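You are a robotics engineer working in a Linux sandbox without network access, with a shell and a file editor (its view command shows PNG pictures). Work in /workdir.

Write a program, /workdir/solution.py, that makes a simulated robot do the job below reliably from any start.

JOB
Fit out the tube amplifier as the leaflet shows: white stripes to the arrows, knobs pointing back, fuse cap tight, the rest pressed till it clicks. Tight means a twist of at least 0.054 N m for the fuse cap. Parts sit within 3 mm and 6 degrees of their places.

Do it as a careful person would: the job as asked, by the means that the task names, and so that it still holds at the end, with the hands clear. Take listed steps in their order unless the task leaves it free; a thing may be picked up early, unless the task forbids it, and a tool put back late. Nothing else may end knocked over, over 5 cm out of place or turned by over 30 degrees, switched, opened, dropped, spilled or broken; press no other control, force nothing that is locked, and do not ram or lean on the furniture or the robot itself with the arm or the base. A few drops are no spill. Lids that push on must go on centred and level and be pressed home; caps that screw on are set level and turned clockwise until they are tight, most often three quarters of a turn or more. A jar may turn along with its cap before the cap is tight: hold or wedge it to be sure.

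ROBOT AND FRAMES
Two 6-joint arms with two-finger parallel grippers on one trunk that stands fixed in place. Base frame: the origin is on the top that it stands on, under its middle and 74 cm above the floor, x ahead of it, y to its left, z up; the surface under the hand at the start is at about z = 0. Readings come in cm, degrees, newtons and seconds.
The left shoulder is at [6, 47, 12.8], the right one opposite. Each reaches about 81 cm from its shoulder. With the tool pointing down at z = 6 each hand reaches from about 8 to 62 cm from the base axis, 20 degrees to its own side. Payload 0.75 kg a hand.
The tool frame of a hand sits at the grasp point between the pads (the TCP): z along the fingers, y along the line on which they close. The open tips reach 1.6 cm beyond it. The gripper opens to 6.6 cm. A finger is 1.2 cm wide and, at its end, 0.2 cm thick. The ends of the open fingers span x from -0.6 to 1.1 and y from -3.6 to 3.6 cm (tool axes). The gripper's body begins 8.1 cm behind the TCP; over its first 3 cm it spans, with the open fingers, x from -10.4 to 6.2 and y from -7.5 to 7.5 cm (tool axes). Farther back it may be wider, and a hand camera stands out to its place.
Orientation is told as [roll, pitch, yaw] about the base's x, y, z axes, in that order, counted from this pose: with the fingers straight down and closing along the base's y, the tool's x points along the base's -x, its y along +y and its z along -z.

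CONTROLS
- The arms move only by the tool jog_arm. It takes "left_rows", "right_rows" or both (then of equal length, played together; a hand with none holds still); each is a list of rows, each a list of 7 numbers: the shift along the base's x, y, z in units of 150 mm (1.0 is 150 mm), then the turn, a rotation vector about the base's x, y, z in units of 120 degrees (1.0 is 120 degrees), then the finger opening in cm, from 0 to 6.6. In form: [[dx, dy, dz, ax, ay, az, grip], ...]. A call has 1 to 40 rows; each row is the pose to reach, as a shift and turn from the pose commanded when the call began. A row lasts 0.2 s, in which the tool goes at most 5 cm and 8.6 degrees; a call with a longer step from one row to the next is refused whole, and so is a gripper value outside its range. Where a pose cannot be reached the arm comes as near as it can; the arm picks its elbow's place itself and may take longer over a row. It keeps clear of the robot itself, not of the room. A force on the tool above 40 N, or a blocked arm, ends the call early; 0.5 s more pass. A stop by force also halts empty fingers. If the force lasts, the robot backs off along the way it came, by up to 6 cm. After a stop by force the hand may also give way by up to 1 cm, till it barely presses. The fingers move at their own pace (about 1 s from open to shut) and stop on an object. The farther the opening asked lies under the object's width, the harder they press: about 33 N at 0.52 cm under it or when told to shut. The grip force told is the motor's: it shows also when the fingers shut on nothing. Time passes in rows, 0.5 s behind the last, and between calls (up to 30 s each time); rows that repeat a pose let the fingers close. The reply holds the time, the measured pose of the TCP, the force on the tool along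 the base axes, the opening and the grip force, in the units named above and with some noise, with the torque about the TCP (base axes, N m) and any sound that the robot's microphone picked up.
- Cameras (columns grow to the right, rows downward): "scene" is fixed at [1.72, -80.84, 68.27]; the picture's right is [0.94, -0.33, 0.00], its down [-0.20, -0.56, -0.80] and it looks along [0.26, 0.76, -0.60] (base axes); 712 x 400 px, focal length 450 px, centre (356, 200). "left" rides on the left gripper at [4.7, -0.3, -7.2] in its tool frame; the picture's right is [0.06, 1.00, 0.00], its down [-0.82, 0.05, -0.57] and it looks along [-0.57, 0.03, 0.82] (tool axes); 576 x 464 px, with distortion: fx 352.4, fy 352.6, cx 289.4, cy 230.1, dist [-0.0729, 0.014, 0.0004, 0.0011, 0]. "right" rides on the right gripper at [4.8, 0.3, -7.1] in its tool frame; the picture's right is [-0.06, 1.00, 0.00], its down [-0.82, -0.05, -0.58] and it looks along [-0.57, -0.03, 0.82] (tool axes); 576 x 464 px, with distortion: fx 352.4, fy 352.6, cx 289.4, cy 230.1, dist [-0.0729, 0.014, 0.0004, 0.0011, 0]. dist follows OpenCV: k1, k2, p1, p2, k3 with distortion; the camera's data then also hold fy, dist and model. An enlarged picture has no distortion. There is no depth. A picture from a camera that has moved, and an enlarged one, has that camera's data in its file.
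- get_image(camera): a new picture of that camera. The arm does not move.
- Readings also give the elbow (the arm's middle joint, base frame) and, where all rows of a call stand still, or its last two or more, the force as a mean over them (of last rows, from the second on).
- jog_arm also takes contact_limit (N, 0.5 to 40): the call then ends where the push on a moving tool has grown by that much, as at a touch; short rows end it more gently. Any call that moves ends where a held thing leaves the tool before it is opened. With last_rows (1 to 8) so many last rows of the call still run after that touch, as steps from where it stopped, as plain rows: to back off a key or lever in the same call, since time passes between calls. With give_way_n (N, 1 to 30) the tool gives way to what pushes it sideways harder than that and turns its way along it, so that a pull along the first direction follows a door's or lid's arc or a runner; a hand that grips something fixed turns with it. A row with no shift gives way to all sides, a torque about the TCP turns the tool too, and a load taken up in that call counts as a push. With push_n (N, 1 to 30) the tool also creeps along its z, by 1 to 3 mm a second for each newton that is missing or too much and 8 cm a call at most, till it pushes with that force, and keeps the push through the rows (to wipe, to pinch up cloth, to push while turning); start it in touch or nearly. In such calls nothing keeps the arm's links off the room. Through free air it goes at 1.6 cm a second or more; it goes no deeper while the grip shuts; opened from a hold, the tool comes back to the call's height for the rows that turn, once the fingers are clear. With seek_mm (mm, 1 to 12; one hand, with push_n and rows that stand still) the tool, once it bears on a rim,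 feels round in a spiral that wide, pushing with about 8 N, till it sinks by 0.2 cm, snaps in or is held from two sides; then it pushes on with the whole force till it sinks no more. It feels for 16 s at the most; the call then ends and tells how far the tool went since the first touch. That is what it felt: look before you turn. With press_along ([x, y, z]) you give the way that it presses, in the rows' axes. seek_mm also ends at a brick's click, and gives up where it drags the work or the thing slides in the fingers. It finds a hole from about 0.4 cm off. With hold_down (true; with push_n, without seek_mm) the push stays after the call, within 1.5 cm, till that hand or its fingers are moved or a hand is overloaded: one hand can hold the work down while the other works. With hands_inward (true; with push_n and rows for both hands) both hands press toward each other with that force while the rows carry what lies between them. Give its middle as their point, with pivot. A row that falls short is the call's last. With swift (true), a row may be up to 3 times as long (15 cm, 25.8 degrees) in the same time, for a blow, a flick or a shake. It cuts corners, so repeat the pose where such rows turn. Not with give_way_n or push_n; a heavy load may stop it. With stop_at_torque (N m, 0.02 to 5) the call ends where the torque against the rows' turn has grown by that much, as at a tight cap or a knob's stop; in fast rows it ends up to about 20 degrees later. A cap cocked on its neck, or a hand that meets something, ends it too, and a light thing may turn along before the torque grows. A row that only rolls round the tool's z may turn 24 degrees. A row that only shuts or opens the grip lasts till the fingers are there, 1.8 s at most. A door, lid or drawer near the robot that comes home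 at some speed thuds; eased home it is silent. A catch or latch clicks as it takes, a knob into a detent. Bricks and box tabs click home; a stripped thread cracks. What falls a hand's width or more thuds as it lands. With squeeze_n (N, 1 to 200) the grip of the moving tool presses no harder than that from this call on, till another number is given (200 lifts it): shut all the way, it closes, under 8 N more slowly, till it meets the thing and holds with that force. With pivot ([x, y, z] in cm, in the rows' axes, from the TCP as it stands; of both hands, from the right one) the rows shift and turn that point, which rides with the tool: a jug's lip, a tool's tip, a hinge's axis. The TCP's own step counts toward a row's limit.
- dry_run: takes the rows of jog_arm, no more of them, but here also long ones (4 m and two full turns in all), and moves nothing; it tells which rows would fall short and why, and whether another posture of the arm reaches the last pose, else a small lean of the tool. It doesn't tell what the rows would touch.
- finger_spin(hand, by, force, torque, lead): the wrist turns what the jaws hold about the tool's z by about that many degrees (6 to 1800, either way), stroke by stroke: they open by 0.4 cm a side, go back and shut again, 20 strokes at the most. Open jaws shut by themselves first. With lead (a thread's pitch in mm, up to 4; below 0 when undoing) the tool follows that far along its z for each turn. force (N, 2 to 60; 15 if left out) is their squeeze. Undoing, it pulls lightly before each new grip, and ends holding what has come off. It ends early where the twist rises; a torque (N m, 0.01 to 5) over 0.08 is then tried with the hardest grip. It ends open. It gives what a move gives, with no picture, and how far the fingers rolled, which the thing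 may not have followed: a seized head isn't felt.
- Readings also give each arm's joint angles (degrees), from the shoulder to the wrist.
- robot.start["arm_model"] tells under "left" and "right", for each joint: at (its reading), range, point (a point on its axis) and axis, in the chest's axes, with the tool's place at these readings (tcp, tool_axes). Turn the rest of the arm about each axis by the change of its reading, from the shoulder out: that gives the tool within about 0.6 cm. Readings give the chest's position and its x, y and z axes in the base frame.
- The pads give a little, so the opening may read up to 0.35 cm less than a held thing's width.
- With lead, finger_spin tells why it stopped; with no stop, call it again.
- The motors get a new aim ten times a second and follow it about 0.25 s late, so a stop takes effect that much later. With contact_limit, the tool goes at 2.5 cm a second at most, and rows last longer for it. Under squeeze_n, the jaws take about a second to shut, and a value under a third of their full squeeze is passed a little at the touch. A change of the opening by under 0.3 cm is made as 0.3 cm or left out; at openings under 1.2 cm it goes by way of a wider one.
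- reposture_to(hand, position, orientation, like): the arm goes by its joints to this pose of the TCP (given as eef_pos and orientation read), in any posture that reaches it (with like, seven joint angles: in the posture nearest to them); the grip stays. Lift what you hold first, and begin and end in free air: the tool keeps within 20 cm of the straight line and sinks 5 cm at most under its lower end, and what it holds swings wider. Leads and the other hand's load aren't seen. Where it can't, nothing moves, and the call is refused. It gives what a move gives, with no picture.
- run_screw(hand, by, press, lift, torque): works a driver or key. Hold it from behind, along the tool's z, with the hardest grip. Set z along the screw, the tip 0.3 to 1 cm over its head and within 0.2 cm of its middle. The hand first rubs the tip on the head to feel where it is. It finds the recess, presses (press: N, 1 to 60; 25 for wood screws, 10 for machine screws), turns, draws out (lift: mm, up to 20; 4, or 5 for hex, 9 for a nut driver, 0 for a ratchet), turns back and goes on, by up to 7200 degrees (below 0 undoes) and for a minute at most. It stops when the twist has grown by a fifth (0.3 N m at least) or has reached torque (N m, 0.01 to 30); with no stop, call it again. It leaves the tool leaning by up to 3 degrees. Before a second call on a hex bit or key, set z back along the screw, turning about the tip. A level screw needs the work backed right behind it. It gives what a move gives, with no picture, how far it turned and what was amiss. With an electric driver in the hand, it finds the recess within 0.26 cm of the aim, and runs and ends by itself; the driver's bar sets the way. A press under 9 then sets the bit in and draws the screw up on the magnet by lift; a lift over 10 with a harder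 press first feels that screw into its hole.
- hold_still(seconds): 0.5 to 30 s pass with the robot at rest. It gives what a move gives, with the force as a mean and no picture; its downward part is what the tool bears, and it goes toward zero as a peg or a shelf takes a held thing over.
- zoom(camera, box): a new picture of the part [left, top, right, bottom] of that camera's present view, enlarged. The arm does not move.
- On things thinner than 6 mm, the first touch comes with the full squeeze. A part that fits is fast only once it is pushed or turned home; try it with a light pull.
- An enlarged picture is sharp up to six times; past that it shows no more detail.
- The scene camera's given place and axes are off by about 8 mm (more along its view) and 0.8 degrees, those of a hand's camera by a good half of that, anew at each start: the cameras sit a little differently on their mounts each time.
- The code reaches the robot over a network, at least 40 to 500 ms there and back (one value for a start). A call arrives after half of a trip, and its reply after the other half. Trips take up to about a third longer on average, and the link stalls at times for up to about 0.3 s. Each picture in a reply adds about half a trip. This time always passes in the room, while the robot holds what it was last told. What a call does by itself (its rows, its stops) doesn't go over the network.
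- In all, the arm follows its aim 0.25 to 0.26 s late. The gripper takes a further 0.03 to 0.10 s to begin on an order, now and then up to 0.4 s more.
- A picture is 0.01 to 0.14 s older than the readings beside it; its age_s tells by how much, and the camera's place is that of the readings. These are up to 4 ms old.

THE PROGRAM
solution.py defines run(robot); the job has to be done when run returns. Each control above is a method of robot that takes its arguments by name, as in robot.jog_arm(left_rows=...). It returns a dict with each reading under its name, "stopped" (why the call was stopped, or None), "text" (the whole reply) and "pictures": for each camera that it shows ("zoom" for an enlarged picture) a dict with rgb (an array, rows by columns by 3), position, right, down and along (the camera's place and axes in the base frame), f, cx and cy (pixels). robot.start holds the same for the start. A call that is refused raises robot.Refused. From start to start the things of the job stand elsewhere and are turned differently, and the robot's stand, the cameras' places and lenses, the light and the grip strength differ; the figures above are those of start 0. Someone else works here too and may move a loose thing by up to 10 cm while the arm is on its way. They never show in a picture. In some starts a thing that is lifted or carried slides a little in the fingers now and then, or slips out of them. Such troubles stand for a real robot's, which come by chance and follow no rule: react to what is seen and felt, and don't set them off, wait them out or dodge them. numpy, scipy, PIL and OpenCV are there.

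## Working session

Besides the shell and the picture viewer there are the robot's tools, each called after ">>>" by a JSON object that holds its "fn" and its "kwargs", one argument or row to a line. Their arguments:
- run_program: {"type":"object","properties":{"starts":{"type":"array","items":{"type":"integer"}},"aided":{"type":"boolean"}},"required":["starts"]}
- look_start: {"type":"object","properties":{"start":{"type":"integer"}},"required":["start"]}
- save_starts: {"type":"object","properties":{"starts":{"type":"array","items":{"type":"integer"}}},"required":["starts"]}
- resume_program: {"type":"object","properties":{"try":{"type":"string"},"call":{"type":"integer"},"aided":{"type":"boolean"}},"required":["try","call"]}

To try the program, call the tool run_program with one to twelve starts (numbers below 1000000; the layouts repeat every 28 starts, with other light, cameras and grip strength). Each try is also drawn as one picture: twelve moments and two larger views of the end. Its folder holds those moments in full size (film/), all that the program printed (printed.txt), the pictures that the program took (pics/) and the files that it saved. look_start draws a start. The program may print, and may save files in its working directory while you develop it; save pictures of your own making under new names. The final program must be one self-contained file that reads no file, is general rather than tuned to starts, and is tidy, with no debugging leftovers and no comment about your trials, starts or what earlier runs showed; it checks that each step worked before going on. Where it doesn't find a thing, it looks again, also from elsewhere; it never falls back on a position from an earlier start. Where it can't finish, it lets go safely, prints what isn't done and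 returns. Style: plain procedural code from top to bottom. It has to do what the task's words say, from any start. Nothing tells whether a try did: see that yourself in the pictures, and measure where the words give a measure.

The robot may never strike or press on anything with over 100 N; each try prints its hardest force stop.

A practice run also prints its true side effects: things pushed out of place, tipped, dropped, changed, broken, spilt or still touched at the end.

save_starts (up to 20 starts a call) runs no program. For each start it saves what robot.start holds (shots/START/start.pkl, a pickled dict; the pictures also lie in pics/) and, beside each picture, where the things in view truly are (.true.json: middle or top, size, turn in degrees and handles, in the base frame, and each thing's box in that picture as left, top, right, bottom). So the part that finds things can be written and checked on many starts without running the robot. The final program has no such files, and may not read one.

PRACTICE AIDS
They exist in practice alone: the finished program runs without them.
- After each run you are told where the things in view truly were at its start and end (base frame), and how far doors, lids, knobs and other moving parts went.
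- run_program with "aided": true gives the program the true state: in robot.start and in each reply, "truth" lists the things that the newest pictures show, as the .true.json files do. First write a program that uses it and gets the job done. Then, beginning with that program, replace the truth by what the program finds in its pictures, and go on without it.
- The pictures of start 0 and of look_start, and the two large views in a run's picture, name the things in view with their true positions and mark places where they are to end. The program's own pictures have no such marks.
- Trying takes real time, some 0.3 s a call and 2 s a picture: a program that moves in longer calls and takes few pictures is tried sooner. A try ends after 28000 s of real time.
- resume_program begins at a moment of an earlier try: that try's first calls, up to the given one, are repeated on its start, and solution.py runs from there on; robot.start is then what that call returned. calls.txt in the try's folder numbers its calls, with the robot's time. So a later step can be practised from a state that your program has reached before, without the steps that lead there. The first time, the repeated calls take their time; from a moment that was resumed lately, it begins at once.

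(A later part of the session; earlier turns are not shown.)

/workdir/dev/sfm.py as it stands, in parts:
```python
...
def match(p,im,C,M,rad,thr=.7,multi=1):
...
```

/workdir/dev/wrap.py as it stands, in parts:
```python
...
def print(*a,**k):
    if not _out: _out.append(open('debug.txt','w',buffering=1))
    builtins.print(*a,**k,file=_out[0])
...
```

```bash
cd /workdir; cat src/12_handling.py; cat dev/wrap.py; cat dev/tl.py
```

```text
# ---------------------------------------------------------------- handling

PADS = np.array([0, 0, 1.0])  # where the fingers bear on a part, in the tool frame
NO_FURTHER = {'left': 0, 'right': 0}  # the costs to go where any grasp will do


def centred(in_tool):
    """A part's pose in the tool frame once the pads have squared it up between them."""
    axis, spot = in_tool[:3, Z], apply(in_tool, (0, 0, apply(inverse(in_tool), PADS)[Z]))
    if abs(axis[Y]) > 0.7:
        return in_tool
    square = nudge(np.r_[np.cross(axis, unit(axis * (1, 0, 1))), 0, 0, 0])
    return shift(spot[X], 0, spot[Z]) @ square @ shift(*-spot) @ in_tool


def reach_for(hand, pose):
    q = joints_for(hand, pose)[0]
    if joint_margin(q) < -3 * DEG:
        raise Setback(f'the {hand} arm does not reach there')
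    travel(hand, q)


def ease_to(hand, goal, stride=0.8):
    """Go a short way in a straight line and settle there; meeting anything is a setback."""
    if glide(hand, goal, stride)['stopped']:
        raise Setback(f'the {hand} hand was stopped on its way')
    settle(hand, goal)


def close_on(hand, part, grasp, width, spare=SPARE):
    """Go up to a part, make sure of its pose with the hand's own camera, and shut the fingers on it."""
    kind, pose = part['kind'], pose_of(part)
    world['tried'].append(pose @ grasp)
    set_fingers(hand, width + SPARE)
    reach_for(hand, pose @ grasp @ shift(0, 0, -BACK_OFF))
    picture = take_picture(hand, apply(pose, middle_of(kind)), size_of(kind) + 1)
    pose = pose_of(part)
    freedom = free_on_top(0.1) if part['holder'] is None else free_in_fingers(tool_pose(part['holder']), 0.05)
    seen, fit = fit_edges(kind, pose, [picture], freedom, surroundings(without=[part]))
    print('  relook', round(fit, 2), difference(pose, seen)[3:].round(2))  # DEBUG
    if fit < 0.4:
        raise Setback(f'the {kind} is not where it was')
    try:
        if spare < SPARE:
            set_fingers(hand, width + spare)
        ease_to(hand, seen @ grasp @ shift(0, 0, -2.5))
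        ease_to(hand, seen @ grasp)
        held = set_fingers(hand, 0)
        if not max(width - 0.6, width / 2) < held < width + 0.6:
            raise Setback(f'the fingers shut to {held:.1f} cm, which is not the {kind}')
    except Setback:
        set_fingers(hand, width + spare)
        glide(hand, seen @ grasp @ shift(0, 0, -BACK_OFF))
        raise
    part.update(holder=hand, width=held, mark_seen=False, in_tool=centred(inverse(tool_pose(hand)) @ seen))


def let_go(hand, back=BACK_OFF):
    """Open the fingers a little and draw them back along themselves."""
    set_fingers(hand, world[hand]['width'] + SPARE)
    glide(hand, tool_pose(hand) @ shift(0, 0, -back), stride=1.0)


def best_pick(kind, pose, solids, to_go=NO_FURTHER):
    """The least cost of getting a resting part home, and the hand, grasp, width and spare opening to begin with."""
    grasps, widths, misfit = grasps_of(kind)
    choices = []
    for hand in HANDS:
        costs = pick_costs(hand, pose @ grasps, widths + SPARE, solids) + np.minimum(to_go[hand], misfit + SET_DOWN_COST[kind])
        choices.append((costs.min(), hand, grasps[costs.argmin()], widths[costs.argmin()], SPARE))
    if min(choice[0] for choice in choices) > SET_DOWN_COST[kind] + 2:
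        grasps, widths = pinches_of(kind)
        for hand in HANDS:
            costs = pick_costs(hand, pose @ grasps, widths + SPARE / 2, solids, 0.55, -0.15) + SET_DOWN_COST[kind] + 2
            choices.append((costs.min(), hand, grasps[costs.argmin()], widths[costs.argmin()], SPARE / 2))
    return min(choices, key=lambda choice: choice[0])


def pick_up(part, to_go=NO_FURTHER):
    cost, hand, *grip = best_pick(part['kind'], part['pose'], surroundings(without=[part]), to_go)
    if cost >= HOPELESS:
        raise Setback(f"there is no way to take the {part['kind']}")
    print('  pick', hand, describe(grip[0]), grip[2], cost.round(1))  # DEBUG
    rest(OTHER[hand])
    close_on(hand, part, *grip)
    glide(hand, shift(0, 0, 4) @ tool_pose(hand), stride=0.8)


def set_down(part, to_go=NO_FURTHER):
    """Lay a held part on a free spot of the table, so that it is easy to take anew."""
    kind, hand, solids, count = part['kind'], part['holder'], surroundings(), 4000
    spots = TABLE_SPOTS[(np.abs(TABLE_SPOTS[:, :2] - (28, 0)) < (22, 32)).all(1)]
    spots = spots[gap_at(spots + (0, 0, 1), solids) > min(size_of(kind) + 1.5, 3.9)]
    rests = rest_poses(kind)
    rests = rests[usual(kind, rests) | (kind in SHORT_PARTS)]
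    headings, spins = turn(Z, RANDOM.uniform(0, 2 * np.pi, (2, count)))
    poses = shift(*RANDOM.choice(spots, count).T) @ headings @ RANDOM.choice(rests, count) @ spins
    poses = poses[gap_to_solids(carry(poses, part_balls(kind)), solids) > 1.5]
    costs = pick_costs(hand, poses @ inverse(part['in_tool']), np.full(len(poses), part['width'] + SPARE), solids, 0.55)
    costs += 4 * ~usual(kind, poses)
    some = np.argsort(costs + 0.05 * np.abs(poses[:, Y, 3]) + RANDOM.uniform(0, 1, len(poses)))[:16]
    if costs[some].min() >= HOPELESS:
        raise Setback(f'there is no place to set the {kind} down')
    solids += [solid for job in JOBS for solid in part_solids(job[0], seat_of(job))]
    pose = poses[min(some, key=lambda i: costs[i] + min(best_pick(kind, poses[i], solids, to_go)[0], 100))]
    print('  set down', pose[:3, 3], pose[Z, Z].round(1))  # DEBUG
    rest(OTHER[hand])
    reach_for(hand, shift(0, 0, 4) @ pose @ inverse(part['in_tool']))
    measure_held(part)
    ease_to(hand, over(part, pose, 0.8))
    press(hand, over(part, pose, 0), apply(part['in_tool'], middle_of(kind)), 7)
    ease_off(hand)
    part.update(holder=None, pose=pose)
    let_go(hand)


def taking_costs(part, to_go):
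    """The cost of getting a held part home through the other hand, for each grasp of that hand."""
    grasps, widths, _ = grasps_of(part['kind'])
    return crowding(inverse(part['in_tool']), part['width'], grasps, widths) + to_go[OTHER[part['holder']]]


def hand_over(part, to_go):
    """Pass a held part to the other hand; tells whether there was a way to."""
    kind, giver = part['kind'], part['holder']
    taker, (grasps, widths, _) = OTHER[giver], grasps_of(kind)
    for measured in (False, True):
        costs = taking_costs(part, to_go)
        for best in np.argsort(costs)[:12]:
            place = meeting(giver, inverse(part['in_tool']), grasps[best], kind, (part['width'], widths[best]))
            if place is not None and costs[best] < HOPELESS:
                break
        else:
            return False
        rest(taker)
        reach_for(giver, place @ inverse(part['in_tool']))
        if not measured:
            measure_held(part)
    print('  pass', taker, describe(grasps[best]), costs[best].round(1), place[:3, 3].round())  # DEBUG
    close_on(taker, part, grasps[best], widths[best])
    let_go(giver, 6)
    rest(giver)
    return True


def show_mark(part):
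    """Hold a part up in free air with its mark towards the other hand's camera, and measure it there."""
    kind, hand = part['kind'], part['holder']
    for azimuth, roll in zip(RANDOM.normal(0, 20 * DEG, 20), RANDOM.uniform(0, 2 * np.pi, 20)):
        viewer = cameras_looking(middle_of(kind), 20, 70 * DEG, azimuth, roll) @ inverse(world[OTHER[hand]]['mount'])
        place = meeting(hand, inverse(part['in_tool']), viewer, kind, (part['width'], OPEN))
        if place is not None:
            reach_for(hand, place @ inverse(part['in_tool']))
            measure_held(part)
            break
    if not part['mark_seen']:
        part['in_tool'] = part['in_tool'] @ turn(Z, 100 * DEG)


def best_seat(part, job):
    """The cost of fitting a held part as it is held, and its seat, turned to suit the arm where that is free."""
    kind = part['kind']
    seats = seat_of(job) @ turn(Z, np.zeros(1) if kind in MARKS else TURNS)
    costs = fit_costs(part['holder'], kind, seats @ inverse(part['in_tool']), np.full(len(seats), part['width']), surroundings())
    return costs.min(), seats[costs.argmin()]


def bring_over(part, job):
    """Get a part into a hand that can fit it and hold it, measured, over its seat; gives the seat."""
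    kind, to_go = part['kind'], costs_to_go(part, job)
    for _ in range(8):
        if part['holder'] is None:
            measure_resting(part)
            pick_up(part, to_go)
        cost, seat = best_seat(part, job)
        passing, setting_down = taking_costs(part, to_go).min(), SET_DOWN_COST[kind]
        if cost < min(passing, setting_down):
            planned = over(part, seat, ENTRY[kind] + HOVER)
            print('  hover', part['holder'], cost.round(1), (joints_for(part['holder'], planned)[0] / DEG).round())  # DEBUG
            rest(OTHER[part['holder']])
            reach_for(part['holder'], planned)
            measure_held(part)
            change = difference(planned, over(part, seat, ENTRY[kind] + HOVER))
            if kind in MARKS and not part['mark_seen']:
                show_mark(part)
            elif length(change[:3]) < 12 * DEG and length(change[3:]) < 0.8:
                return seat
        elif passing > setting_down or not hand_over(part, to_go):
            set_down(part, to_go)
    raise Setback(f'no grasp of the {kind} that would fit it has come about')




# ======== development harness ========
import pickle, time, traceback, os
np.set_printoptions(precision=2, suppress=True, linewidth=200)
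LOG=[]; NOTES={}
def _strip(r): return {k:({c:{a:b for a,b in p.items() if a!='rgb'} for c,p in v.items()} if k=='pictures' else v) for k,v in r.items()}
class Proxy:
    def __init__(s,robot):
        s._r=robot; s.start=robot.start; s.Refused=robot.Refused; LOG.append(('start',{},_strip(robot.start))); s.truth={}
        s._note(robot.start)
    def _note(s,r): s.last=r
    def __getattr__(s,name):
        def call(**kw):
            try: r=getattr(s._r,name)(**kw)
            except s.Refused as e:
                print('REFUSED',name,str(e)[:300]); LOG.append((name,kw,str(e))); raise
            LOG.append((name,kw,_strip(r))); s._note(r)
            if name not in('get_image','zoom','dry_run'):
                extra=[l for l in r['text'].split('\n') if l.strip() and not l.startswith(('left_','right_','chest','time_s','right joints','left joints','stops so far','stopped in'))]
                if extra or r['stopped']: print(f'  [{len(LOG)-1} {name}]',r['stopped'],' | '.join(extra)[:400])
            return r
        return call
def _clean(x):
    if isinstance(x,dict): return {k:_clean(v) for k,v in x.items() if k not in('robot','plan','marks') and not (isinstance(v,np.ndarray) and v.size>20000)}
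    if isinstance(x,(list,tuple)): return [_clean(v) for v in x]
    return x
_main=globals().get('experiment') or run
import builtins, resource, copy
_out=[]; EPISODES=[]; _open=[]
def print(*a,**k):
    if not _out: _out.append(open('debug.txt','w',buffering=1))
    builtins.print(*a,**k,file=_out[0])
def _hook(name):
    f=globals()[name]
    def g(*a,**k):
        e=dict(name=name,call=len(LOG)-1,pictures=[],state=_clean(({k:v for k,v in world.items() if k not in('passes','grasps','marks')},a)),error=None)
        e['index']=[i for i,p in enumerate(world['parts']) if any(p is x for x in a)]; EPISODES.append(e); _open.append(e)
        if name=='survey': e['state']=(e['state'][0],None); e['pictures']=[_bare(p) for p in a[0]]
        try: return f(*a,**k)
        except Setback as x: e['error']=str(x); raise
        finally: _open.pop(); e['after']=_clean(world['parts']); e['end']=len(LOG)-1
    globals()[name]=g
def _bare(p): return copy.deepcopy({k:v for k,v in p.items() if k not in('rgb','robot')})
for _n in('measure_resting','measure_held','measure_standing','close_on','survey'): _hook(_n)
_take=take_picture
def take_picture(*a):
    p=_take(*a); p['call']=len(LOG)-1
    if _open: _open[-1]['pictures'].append(_bare(p))
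    return p
def run(robot):
    t=time.process_time()
    try: _main(Proxy(robot))
    except Exception: print(traceback.format_exc()[-1500:]); builtins.print(traceback.format_exc()[-500:])
    finally:
        pickle.dump((LOG,_clean(world),_clean(NOTES)),open('log.pkl','wb')); pickle.dump(EPISODES,open('episodes.pkl','wb'))
        print('calls',len(LOG),'cpu %.0f'%(time.process_time()-t)); L=open('debug.txt').read().split('\n')
        builtins.print(' | '.join(l[:70] for l in L if l[:1].isalpha() and not l.startswith(('checkpoint','left [','right [','calib')))[-500:],'rss',resource.getrusage(0).ru_maxrss//1000)
BASE=[0]
def checkpoint(name):
    W=_clean({k:v for k,v in world.items() if k not in('passes','grasps')}); n=len(LOG)-1+BASE[0]
    pickle.dump((n,W),open(f'cp_{name}.pkl','wb')); print(f'checkpoint {name} call {n}')
def restore(robot,path):
    n,W=pickle.load(open('/workdir/runs/'+path,'rb')); BASE[0]=n
    world.clear(); world.update(W); world.update(robot=robot,marks=deck_marks(draw_deck()),passes={},grasps={})
    for h in HANDS: world[h]['lens']['rgb']=np.zeros((464,576,3),np.uint8)
    for h in HANDS: world[h].setdefault('strain',np.zeros(6)); world[h].setdefault('told_shift',np.zeros(3))
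    world.setdefault('clicks',0); world.setdefault('tried',[])
    for p in world['parts']:
        if p['holder']: p.setdefault('width',world[p['holder']]['width'])
    take_readings(robot.start)
TRUE={'capacitor':'filter','rectifier':'brown','power':'black','preamp':'small','shield':'tube shield','cap':'fuse cap','jewel':'pilot','knob':'pointer','fuse':'glass fuse'}
def truth_of(part):
    """true middle (calibrated frame) minus believed, tilt, yaw - from the last reply with truth"""
    ch=None; hit=None
    for e in LOG[::-1]:
        if not isinstance(e[2],dict): continue
        for t in e[2].get('truth') or []:
            if 'chassis' in t['name'] and ch is None: ch=t
        if hit is None:
            c=[t for t in e[2].get('truth') or [] if t['name'].startswith(TRUE[part['kind']])]
            if c: hit=c
        if ch and hit: break
    if not(ch and hit): return None
    W=world['chassis']@shift(-.1,.3,0)@inverse(shift(*ch['centre'][:2],0)@turn(Z,ch['yaw']*DEG)); mid=apply(pose_of(part),middle_of(part['kind']))
    t=min(hit,key=lambda t:length(apply(W,t['centre'])-mid))
    return f"{(apply(W,t['centre'])-mid).round(2)} t{t['tilt']} y{t['yaw']:.0f}"
def state(part,seat,tag=''):
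    h=part['holder']; p=inverse(seat)@pose_of(part); r=LOG[-1][2]
    print(f'{tag} pos {p[:3,3]} rot {(rotation_vector(p)/DEG).round(1)} F {world[h]["force"]@seat[:3,:3]} w {world[h]["width"]}')
def dif(a,b): return (difference(a,b)/[DEG,DEG,DEG,1,1,1]).round(2)
def describe(G):
    p=apply(G,(0,0,1.)); return f'h{p[2]:.1f}/t{np.arccos(-G[2,2])/DEG:.0f}/a{(heading(G[:3,1])/DEG-90)%360:.0f}'+('/end' if abs(G[2,1])>.7 else '')
# tl.py run from to : timeline of calls
from data import *
run=sys.argv[1]; r=Replay('/workdir/runs/'+run); r.restore(); world['parts']=[]
a=int(sys.argv[2]); a=a if a>=0 else len(r.LOG)+a; b=int(sys.argv[3]) if len(sys.argv)>3 else len(r.LOG)
for j in range(a,b):
    e=r.LOG[j]
    if isinstance(e[2],str): print(j,e[0],'REFUSED',e[2][:100]); continue
    if 'left_force' in e[2]:
        take_readings(e[2]); h=e[1].get('hand') or ('left' if 'left_rows' in e[1] else 'right'); rows=e[1].get(h+'_rows',[[0]*7]); T=tool_pose(h)
        print(j,e[0][:3],h[0],len(rows),'cmd',(np.array(rows[-1][:3])*15).round(2),(np.array(rows[-1][3:6])*120).round(1),'q',(world[h]['q']/DEG).round(1),'tcp',T[:3,3],'F',world[h]['force'],'w',world[h]['width'],e[2]['stopped'] or '',e[2].get('heard',''))
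    else: print(j,e[0],e[1].get('camera'),r.F.get(j,'').split('/')[-1])
```

```bash
cd /workdir/dev; OMP_NUM_THREADS=1 python3 tl.py 043_start110 940 1000 | cut -c1-200
```

```text
940 jog r 3 cmd [0. 0. 0.] [0. 0. 0.] q [ 75.   -7.9 125.3  -0.   64.  136.9] tcp [ 13.2  -19.45   9.63] F [0.1 0.6 0.2] w 3.49  
941 jog r 24 cmd [-0.26  0.09 -0.1 ] [ 0.5  0.7 97.1] q [ 74.3  -6.7 123.7   2.2  64.7  38.1] tcp [ 12.95 -18.95   9.75] F [-1.2 -2.4 -0.4] w 3.49  
942 jog r 5 cmd [ 0.11 -0.6  -0.24] [-0.3 -1.7 -0.4] q [ 74.9  -6.7 124.2   0.4  64.   40. ] tcp [ 13.2  -19.06   9.54] F [ 0.5  3.1 -0.7] w 3.47  
943 jog r 5 cmd [-0.15 -0.48 -0.03] [-0.  -0.1  0.1] q [ 74.9  -7.7 125.6   0.3  63.7  40. ] tcp [ 13.05 -19.67   9.38] F [0.7 2.4 0. ] w 3.49  
944 jog r 5 cmd [0.03 0.38 0.2 ] [0.2 0.1 0.4] q [ 74.9  -7.7 125.6   0.3  63.6  39.9] tcp [ 13.06 -19.67   9.39] F [ 1.  -0.3 -1. ] w 3.49  
945 jog r 5 cmd [-0.02  0.12 -0.03] [-0.3  0.2 -0.5] q [ 74.9  -7.7 125.2   0.5  64.   39.9] tcp [ 13.03 -19.56   9.57] F [ 0.1 -2.  -0.3] w 3.49  
946 jog r 3 cmd [0. 0. 0.] [0. 0. 0.] q [ 75.   -7.6 125.1   0.3  64.   40.3] tcp [ 13.06 -19.53   9.58] F [-0.6 -2.3 -0.1] w 2.18  
947 jog r 5 cmd [-0. -0. -0.] [ -0.1  -0.1 -16.4] q [ 75.1  -7.6 125.1   0.2  64.1  56.3] tcp [ 13.05 -19.5    9.58] F [ 0.1 -1.3  0.3] w 2.18  
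948 jog r 5 cmd [ 0.1  -0.14  0.  ] [ -0.   -0.  -16.4] q [ 74.9  -7.6 125.1   0.4  64.1  72.3] tcp [ 13.05 -19.47   9.58] F [-0.1 -0.7  0.3] w 2.18  
949 jog r 5 cmd [-0.15 -0.16  0.  ] [ -0.1  -0.4 -15.5] q [ 75.   -7.7 125.2   0.3  63.9  88.4] tcp [ 13.06 -19.45   9.57] F [1.6 2.2 0.2] w 2.18  
950 jog r 5 cmd [0.08 0.33 0.  ] [ -0.2  -0.1 -16. ] q [ 75.   -7.5 125.    0.3  64.2 104.4] tcp [ 13.08 -19.41   9.56] F [-0.6 -1.7  0.2] w 2.18  
951 jog r 5 cmd [-0.09 -0.35  0.02] [  0.1  -0.1 -16. ] q [ 75.   -7.7 125.3   0.2  63.8 120.2] tcp [ 13.11 -19.4    9.55] F [0.8 0.3 0.2] w 2.18  
952 jog r 5 cmd [ 0.05  0.36 -0.02] [ -0.2   0.1 -16.2] q [ 75.1  -7.6 125.1   0.1  64.1 136.3] tcp [ 13.14 -19.38   9.55] F [-0.8 -4.2  0.7] w 2.18  
953 jog r 3 cmd [0. 0. 0.] [0. 0. 0.] q [ 75.1  -7.6 125.1   0.   64.  136.3] tcp [ 13.16 -19.36   9.56] F [ 0.8 -0.3  0.4] w 3.49  
954 jog r 24 cmd [-0.07 -0.4  -0.36] [ 0.6  1.3 96.3] q [ 75.1  -7.6 125.3   0.7  64.   40.2] tcp [ 12.88 -19.58   9.49] F [-0.8  0.   0.1] w 3.49  
955 jog r 5 cmd [0.25 0.2  0.1 ] [ 0.3 -0.4  0.2] q [ 75.   -7.6 125.2   0.6  63.9  39.8] tcp [ 12.93 -19.54   9.49] F [-0.5 -1.1  0.3] w 3.49  
956 jog r 5 cmd [ 0.12 -0.04  0.09] [ 0.2 -0.3 -0.5] q [ 75.1  -7.6 125.2   0.   63.9  39.9] tcp [ 13.11 -19.57   9.51] F [-0.6 -2.1  0. ] w 3.49  
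957 jog r 3 cmd [0. 0. 0.] [0. 0. 0.] q [ 75.1  -7.5 125.1   0.1  63.9  40.2] tcp [ 13.1  -19.5    9.51] F [-1.7  1.1 -0.1] w 2.2  
958 jog r 5 cmd [-0.  0.  0.] [ -0.1  -0.1 -16.3] q [ 75.1  -7.5 125.2   0.1  63.9  56.3] tcp [ 13.09 -19.48   9.51] F [-0.6 -1.3  0.2] w 2.2  
959 jog r 5 cmd [-0.    0.09  0.  ] [ -0.1  -0.1 -15.9] q [ 75.   -7.5 125.2   0.2  63.9  72. ] tcp [ 13.1  -19.46   9.5 ] F [-1.  -1.8 -0.2] w 2.2  
960 jog r 5 cmd [-0.06  0.17  0.09] [  0.1  -0.4 -15.8] q [ 75.2  -7.4 125.1  -0.2  64.1  88.3] tcp [ 13.11 -19.43   9.5 ] F [-1.1 -4.6 -0.1] w 2.2  
961 jog r 5 cmd [ 0.03 -0.27  0.02] [  0.2   0.1 -16.5] q [ 75.2  -7.4 125.   -0.2  64.1 104.5] tcp [ 13.13 -19.42   9.49] F [-1.7 -1.4  1.4] w 2.2  
962 jog r 5 cmd [-0.01  0.05  0.02] [  0.3   0.1 -16.3] q [ 75.1  -7.4 125.1   0.   64.1 120.5] tcp [ 13.14 -19.41   9.46] F [-0.5 -2.5  2.5] w 2.18  
963 jog r 5 cmd [0.01 0.06 0.05] [  0.2  -0.1 -16. ] q [ 75.3  -7.5 125.2   0.1  63.7 136.7] tcp [ 13.09 -19.3    9.47] F [-0.7  0.6 -0.8] w 2.25  
964 jog r 3 cmd [0. 0. 0.] [0. 0. 0.] q [ 75.3  -7.5 125.2  -0.1  63.6 137.3] tcp [ 13.14 -19.27   9.48] F [-0.3 -0.6 -0.7] w 3.44  
965 jog r 24 cmd [0.01 0.14 0.06] [ 0.5  0.6 96.9] q [ 74.6  -7.6 124.7   1.   64.3  39.7] tcp [ 13.06 -19.4    9.76] F [-0.7 -2.   0.1] w 3.44  
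966 jog r 5 cmd [-0.   -0.16 -0.39] [-0.5 -0.5  0.2] q [ 74.6  -7.5 124.8   0.5  63.8  39.8] tcp [ 13.25 -19.29   9.68] F [-0.2 -0.4  1.8] w 3.44  
967 jog r 5 cmd [-0.19 -0.28  0.1 ] [-0.1 -0.2  0.2] q [ 74.6  -7.5 125.2   0.4  63.7  39.7] tcp [ 13.21 -19.51   9.5 ] F [0.9 2.2 1.2] w 3.44  
968 jog r 5 cmd [-0.15 -0.02 -0.  ] [-0.1 -0.   0.1] q [ 75.   -7.5 125.2   0.4  64.   39.8] tcp [ 13.03 -19.57   9.49] F [0.3 0.1 0.2] w 3.44  
969 jog r 3 cmd [0. 0. 0.] [0. 0. 0.] q [ 75.1  -7.6 125.4   0.3  63.7  40. ] tcp [ 13.03 -19.57   9.44] F [0.2 1.  0.3] w 2.21  
970 jog r 5 cmd [-0.  0. -0.] [ -0.1  -0.1 -16.3] q [ 75.4  -7.6 125.4   0.3  64.1  56.1] tcp [ 12.78 -19.6    9.43] F [-1.3  0.7 -0.3] w 2.27  
971 jog r 5 cmd [ 0.25  0.02 -0.01] [  0.2  -0.3 -16.3] q [ 75.9  -7.6 125.4   0.8  64.   72.1] tcp [ 12.45 -19.47   9.44] F [-4.1  0.   2.5] w 2.11  
972 jog r 5 cmd [0.59 0.02 0.04] [  0.1  -0.6 -16.6] q [ 76.   -7.6 125.4   1.5  63.6  87.7] tcp [ 12.23 -19.23   9.45] F [-9.9  1.7 -1.1] w 1.95  
973 jog r 3 cmd [0. 0. 0.] [0. 0. 0.] q [ 76.   -7.6 125.4   1.4  63.6  87.8] tcp [ 12.23 -19.24   9.44] F [-0.1 -0.4  0.6] w 3.44  
974 jog r 14 cmd [0.94 0.05 0.09] [ 0.4 -1.  47.6] q [ 73.4  -8.1 125.9   0.6  63.7  42.2] tcp [ 13.65 -19.99   9.47] F [-12.5 -10.9   5.9] w 3.72  
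975 jog r 5 cmd [-0.59  0.46  0.03] [-0.1 -0.2  3.8] q [ 73.7  -8.1 125.9   0.5  64.   39.9] tcp [ 13.47 -20.08   9.44] F [-13.  -20.6   6.2] w 3.7  
976 jog l 8 cmd [ 0.  0. -0.] [-0.  0.  0.] q [  0.5 -40.3 110.    0.2 100.7   0.6] tcp [22.47 47.17 30.2 ] F [1.1 0.4 0.1] w 6.57  
977 jog r 8 cmd [-0. -0. -0.] [-0.  0.  0.] q [ 73.8  -8.1 126.    0.4  64.   39.9] tcp [ 13.46 -20.1    9.44] F [-12.6 -19.1   6.7] w 3.71  
978 jog r 10 cmd [-0.11 -0.03  4.43] [ 0.7 -0.1  0.1] q [ 74.3 -11.1 120.4  -0.7  70.8  37.1] tcp [ 13.79 -19.4   13.54] F [-0.6  0.2 -1.7] w 3.42  
979 jog r 3 cmd [0. 0. 0.] [0. 0. 0.] q [ 74.3 -11.1 120.3  -0.7  70.8  37. ] tcp [ 13.81 -19.38  13.58] F [-0.2  0.1 -0.9] w 3.42  
980 jog r 5 cmd [-0.95 -0.21 -1.62] [-2.   1.6 -2.3] q [ 74.8 -10.3 121.2   0.1  70.2  39.4] tcp [ 13.27 -19.43  12.78] F [ 1.  -0.6 -0.6] w 3.42  
981 jog r 8 cmd [-0.19 -0.12 -2.87] [-0.4  0.3 -0.5] q [ 75.2  -7.8 124.6   0.1  64.8  40.6] tcp [ 13.03 -19.48   9.89] F [-0.1  0.5  1.5] w 3.42  
982 jog r 3 cmd [0. 0. 0.] [0. 0. 0.] q [ 75.2  -7.7 124.6   0.1  64.9  40.6] tcp [ 13.02 -19.53   9.86] F [ 0.6 -1.4  2.6] w 2.2  
983 jog r 5 cmd [ 0.   -0.03 -0.27] [ -0.4  -0.3 -16.5] q [ 75.4  -7.7 124.8   0.3  64.9  56. ] tcp [ 12.86 -19.55   9.79] F [-1.3 -4.   9.7] w 2.28  
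984 jog r 3 cmd [0. 0. 0.] [0. 0. 0.] q [ 75.4  -7.7 124.8   0.1  65.   56.2] tcp [ 12.86 -19.56   9.79] F [ 0.7  0.7 -0.7] w 3.49  
985 jog r 8 cmd [0.19 0.1  0.51] [ 1.5  0.1 15.9] q [ 75.   -7.8 124.9   0.7  63.9  40.4] tcp [ 12.97 -19.33   9.73] F [-0.6  1.2  0.2] w 3.49  
986 jog r 5 cmd [0.19 0.15 0.48] [ 0.1 -0.4  0.5] q [ 75.   -7.9 124.8   0.5  64.4  39.9] tcp [ 13.01 -19.45   9.86] F [-0.3  0.5 -0.8] w 3.49  
987 jog r 5 cmd [ 0.05 -0.09  0.03] [-0.2 -0.1 -0.5] q [ 75.   -7.9 124.7   0.3  64.6  39.9] tcp [ 13.06 -19.47   9.89] F [-0.2  0.5 -1.7] w 3.49  
988 jog r 3 cmd [0. 0. 0.] [0. 0. 0.] q [ 75.1  -7.9 124.6   0.2  64.8  40.7] tcp [ 13.06 -19.51   9.93] F [-0.9  1.3  0.4] w 2.23  
989 jog r 5 cmd [-0.1  -0.4  -0.84] [ -1.5   0.3 -16.5] q [ 75.3  -7.9 124.9   0.5  64.8  56.5] tcp [ 12.84 -19.55   9.84] F [-2.1 -0.2  8.2] w 2.3  
990 jog r 5 cmd [0.32 0.48 0.27] [  0.6  -0.7 -16.2] q [ 75.6  -7.8 124.7   1.   65.   72.8] tcp [ 12.52 -19.44   9.84] F [-8.4 -6.6  6.5] w 2.14  
991 jog r 5 cmd [ 0.47 -0.24 -0.26] [ -0.4  -0.9 -16.2] q [ 75.8  -7.6 124.7   0.6  64.7  88.6] tcp [ 12.57 -19.31   9.76] F [-8.9 -4.8  9.5] w 2.17  
992 jog r 5 cmd [ 0.47 -0.2   0.25] [  0.4  -0.7 -16.6] q [ 75.6  -7.6 124.7   0.3  64.5 104.3] tcp [ 12.82 -19.24   9.78] F [-9.6  0.5  3.7] w 2.25  
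993 jog r 5 cmd [ 0.26 -0.14 -0.  ] [ -0.1  -0.2 -16.8] q [ 75.   -7.6 124.6   0.5  64.6 121.3] tcp [ 13.06 -19.28   9.77] F [-10.8   0.4  -0.4] w 2.2  
994 jog r 5 cmd [-0.04 -0.06  0.01] [ -0.1  -0.3 -15.6] q [ 75.   -7.6 124.7  -0.   65.1 136.5] tcp [ 13.23 -19.5    9.75] F [-9.5 -1.3  1.4] w 2.25  
995 jog r 3 cmd [0. 0. 0.] [0. 0. 0.] q [ 75.   -7.6 124.8  -0.1  65.  136.5] tcp [ 13.24 -19.52   9.75] F [1.4 0.6 0.1] w 3.46  
996 jog r 24 cmd [0.07 0.32 0.29] [ 1.5  0.7 96.5] q [ 72.2  -8.8 125.7   2.   64.1  41.5] tcp [ 13.79 -20.02   9.89] F [-13.2 -11.9   5.1] w 3.84  
997 jog r 6 cmd [-0.74  0.48 -0.03] [-0.9 -1.3  5. ] q [ 74.4  -8.3 125.5  -0.1  64.6  38.7] tcp [ 13.4  -20.01   9.75] F [ -8.6 -14.5   1.9] w 3.58  
998 jog r 5 cmd [-0.33  0.5   0.12] [ 0.5  0.3 -0.9] q [ 75.1  -7.8 124.3  -0.3  63.7  38.8] tcp [ 13.32 -18.96  10.05] F [-2.6 -3.8  0.3] w 3.49  
999 jog r 5 cmd [-0.19 -0.72  0.01] [-0.7  0.8 -1.8] q [ 74.8  -7.8 124.2   0.2  64.3  39. ] tcp [ 13.32 -19.12  10.1 ] F [ 0.   2.6 -0.2] w 3.49  
```

```bash
cd /workdir; cat > dev/t78.py <<'E'
import glob,re,numpy as np
free=[];tight=[]
for f in sorted(glob.glob('/workdir/runs/0[34]*/debug.txt')):
    L=[l for l in open(f) if l.startswith('  twist')]
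    if not L: continue
    S=[]
    for l in L:
        m=re.match(r'  twist \[(.*?)\] \[(.*?)\] (?:\[(.*?)\] t\d+ y(-?\d+))?',l)
        if not m or m.group(4) is None: continue
        S.append((np.array(m.group(1).split(),float),np.array(m.group(2).split(),float),int(m.group(4))))
    if len(S)<3: continue
    n=sum(len(s[0]) for s in S); last=S[-1][2]
    k=len(S)-1
    while k>0 and abs(S[k-1][2]-last)<=6: k-=1
    fr=np.concatenate([s[0] for s in S[:k]] or [[0]])
    print(f[14:26],len(S),'turns %.1f'%(sum(len(s[0]) for s in S[:k+1])*16/360),'len',len(S[0][0]),'free med %.2f max %.2f'%(np.median(fr),fr.max()),'F %.0f'%max(np.linalg.norm(s[1][:2]) for s in S),S[k][0][-2:],[list(s[0]) for s in S[k+1:k+3]].__repr__().replace('np.float64','').replace('(','').replace(')',''))
E
python3 dev/t78.py
```

```text
040_start70/ 13 turns 3.2 len 6 free med 0.04 max 0.09 F 15 [0.07 0.18] [[0.05, 0.21]]
040_start75/ 24 turns 3.1 len 3 free med 0.04 max 0.11 F 8 [0.1  0.22] [[0.19]]
041_start109 13 turns 3.2 len 6 free med 0.04 max 0.09 F 18 [0.13 0.24] [[0.07, 0.19]]
041_start85/ 13 turns 3.1 len 6 free med 0.04 max 0.10 F 14 [0.01 0.16] [[0.07, 0.2]]
041_start89/ 13 turns 3.1 len 6 free med 0.04 max 0.09 F 11 [0.11 0.25] [[0.09, 0.21]]
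041_start91/ 13 turns 3.1 len 6 free med 0.05 max 0.09 F 10 [0.09 0.29] [[0.2]]
041_start94/ 13 turns 3.0 len 6 free med 0.04 max 0.11 F 14 [0.09 0.2 ] [[0.15, 0.24]]
041_start97/ 13 turns 3.3 len 6 free med 0.05 max 0.16 F 16 [0.15 0.25] []
041_start99/ 14 turns 3.4 len 6 free med 0.04 max 0.10 F 17 [0.07 0.16] [[0.2]]
042_start101 13 turns 3.2 len 6 free med 0.05 max 0.13 F 13 [0.11 0.2 ] [[0.22]]
042_start102 13 turns 3.2 len 6 free med 0.06 max 0.12 F 14 [0.04 0.23] [[0.08, 0.22]]
042_start104 16 turns 3.2 len 5 free med 0.05 max 0.10 F 19 [0.11 0.28] [[0.13, 0.18]]
042_start105 13 turns 3.2 len 6 free med 0.05 max 0.09 F 11 [0.05 0.25] [[-0.01, 0.29]]
042_start108 13 turns 3.1 len 6 free med 0.04 max 0.08 F 10 [0.15 0.29] [[0.08, 0.19]]
042_start110 13 turns 3.2 len 6 free med 0.04 max 0.08 F 11 [0.07 0.27] [[0.04, 0.18]]
042_start111 13 turns 3.1 len 6 free med 0.04 max 0.08 F 16 [0.1  0.26] [[0.2]]
042_start121 39 turns 6.4 len 6 free med 0.05 max 0.26 F 29 [0.14 0.17] [[0.06, 0.11, 0.09, 0.11, 0.12, 0.13], [0.06, 0.13, 0.24]]
043_start108 14 turns 3.4 len 6 free med 0.04 max 0.13 F 17 [0.13 0.29] [[0.23]]
043_start110 20 turns 3.2 len 6 free med 0.04 max 0.10 F 16 [0.11 0.22] [[0.04, 0.15, 0.2], [0.25]]
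```

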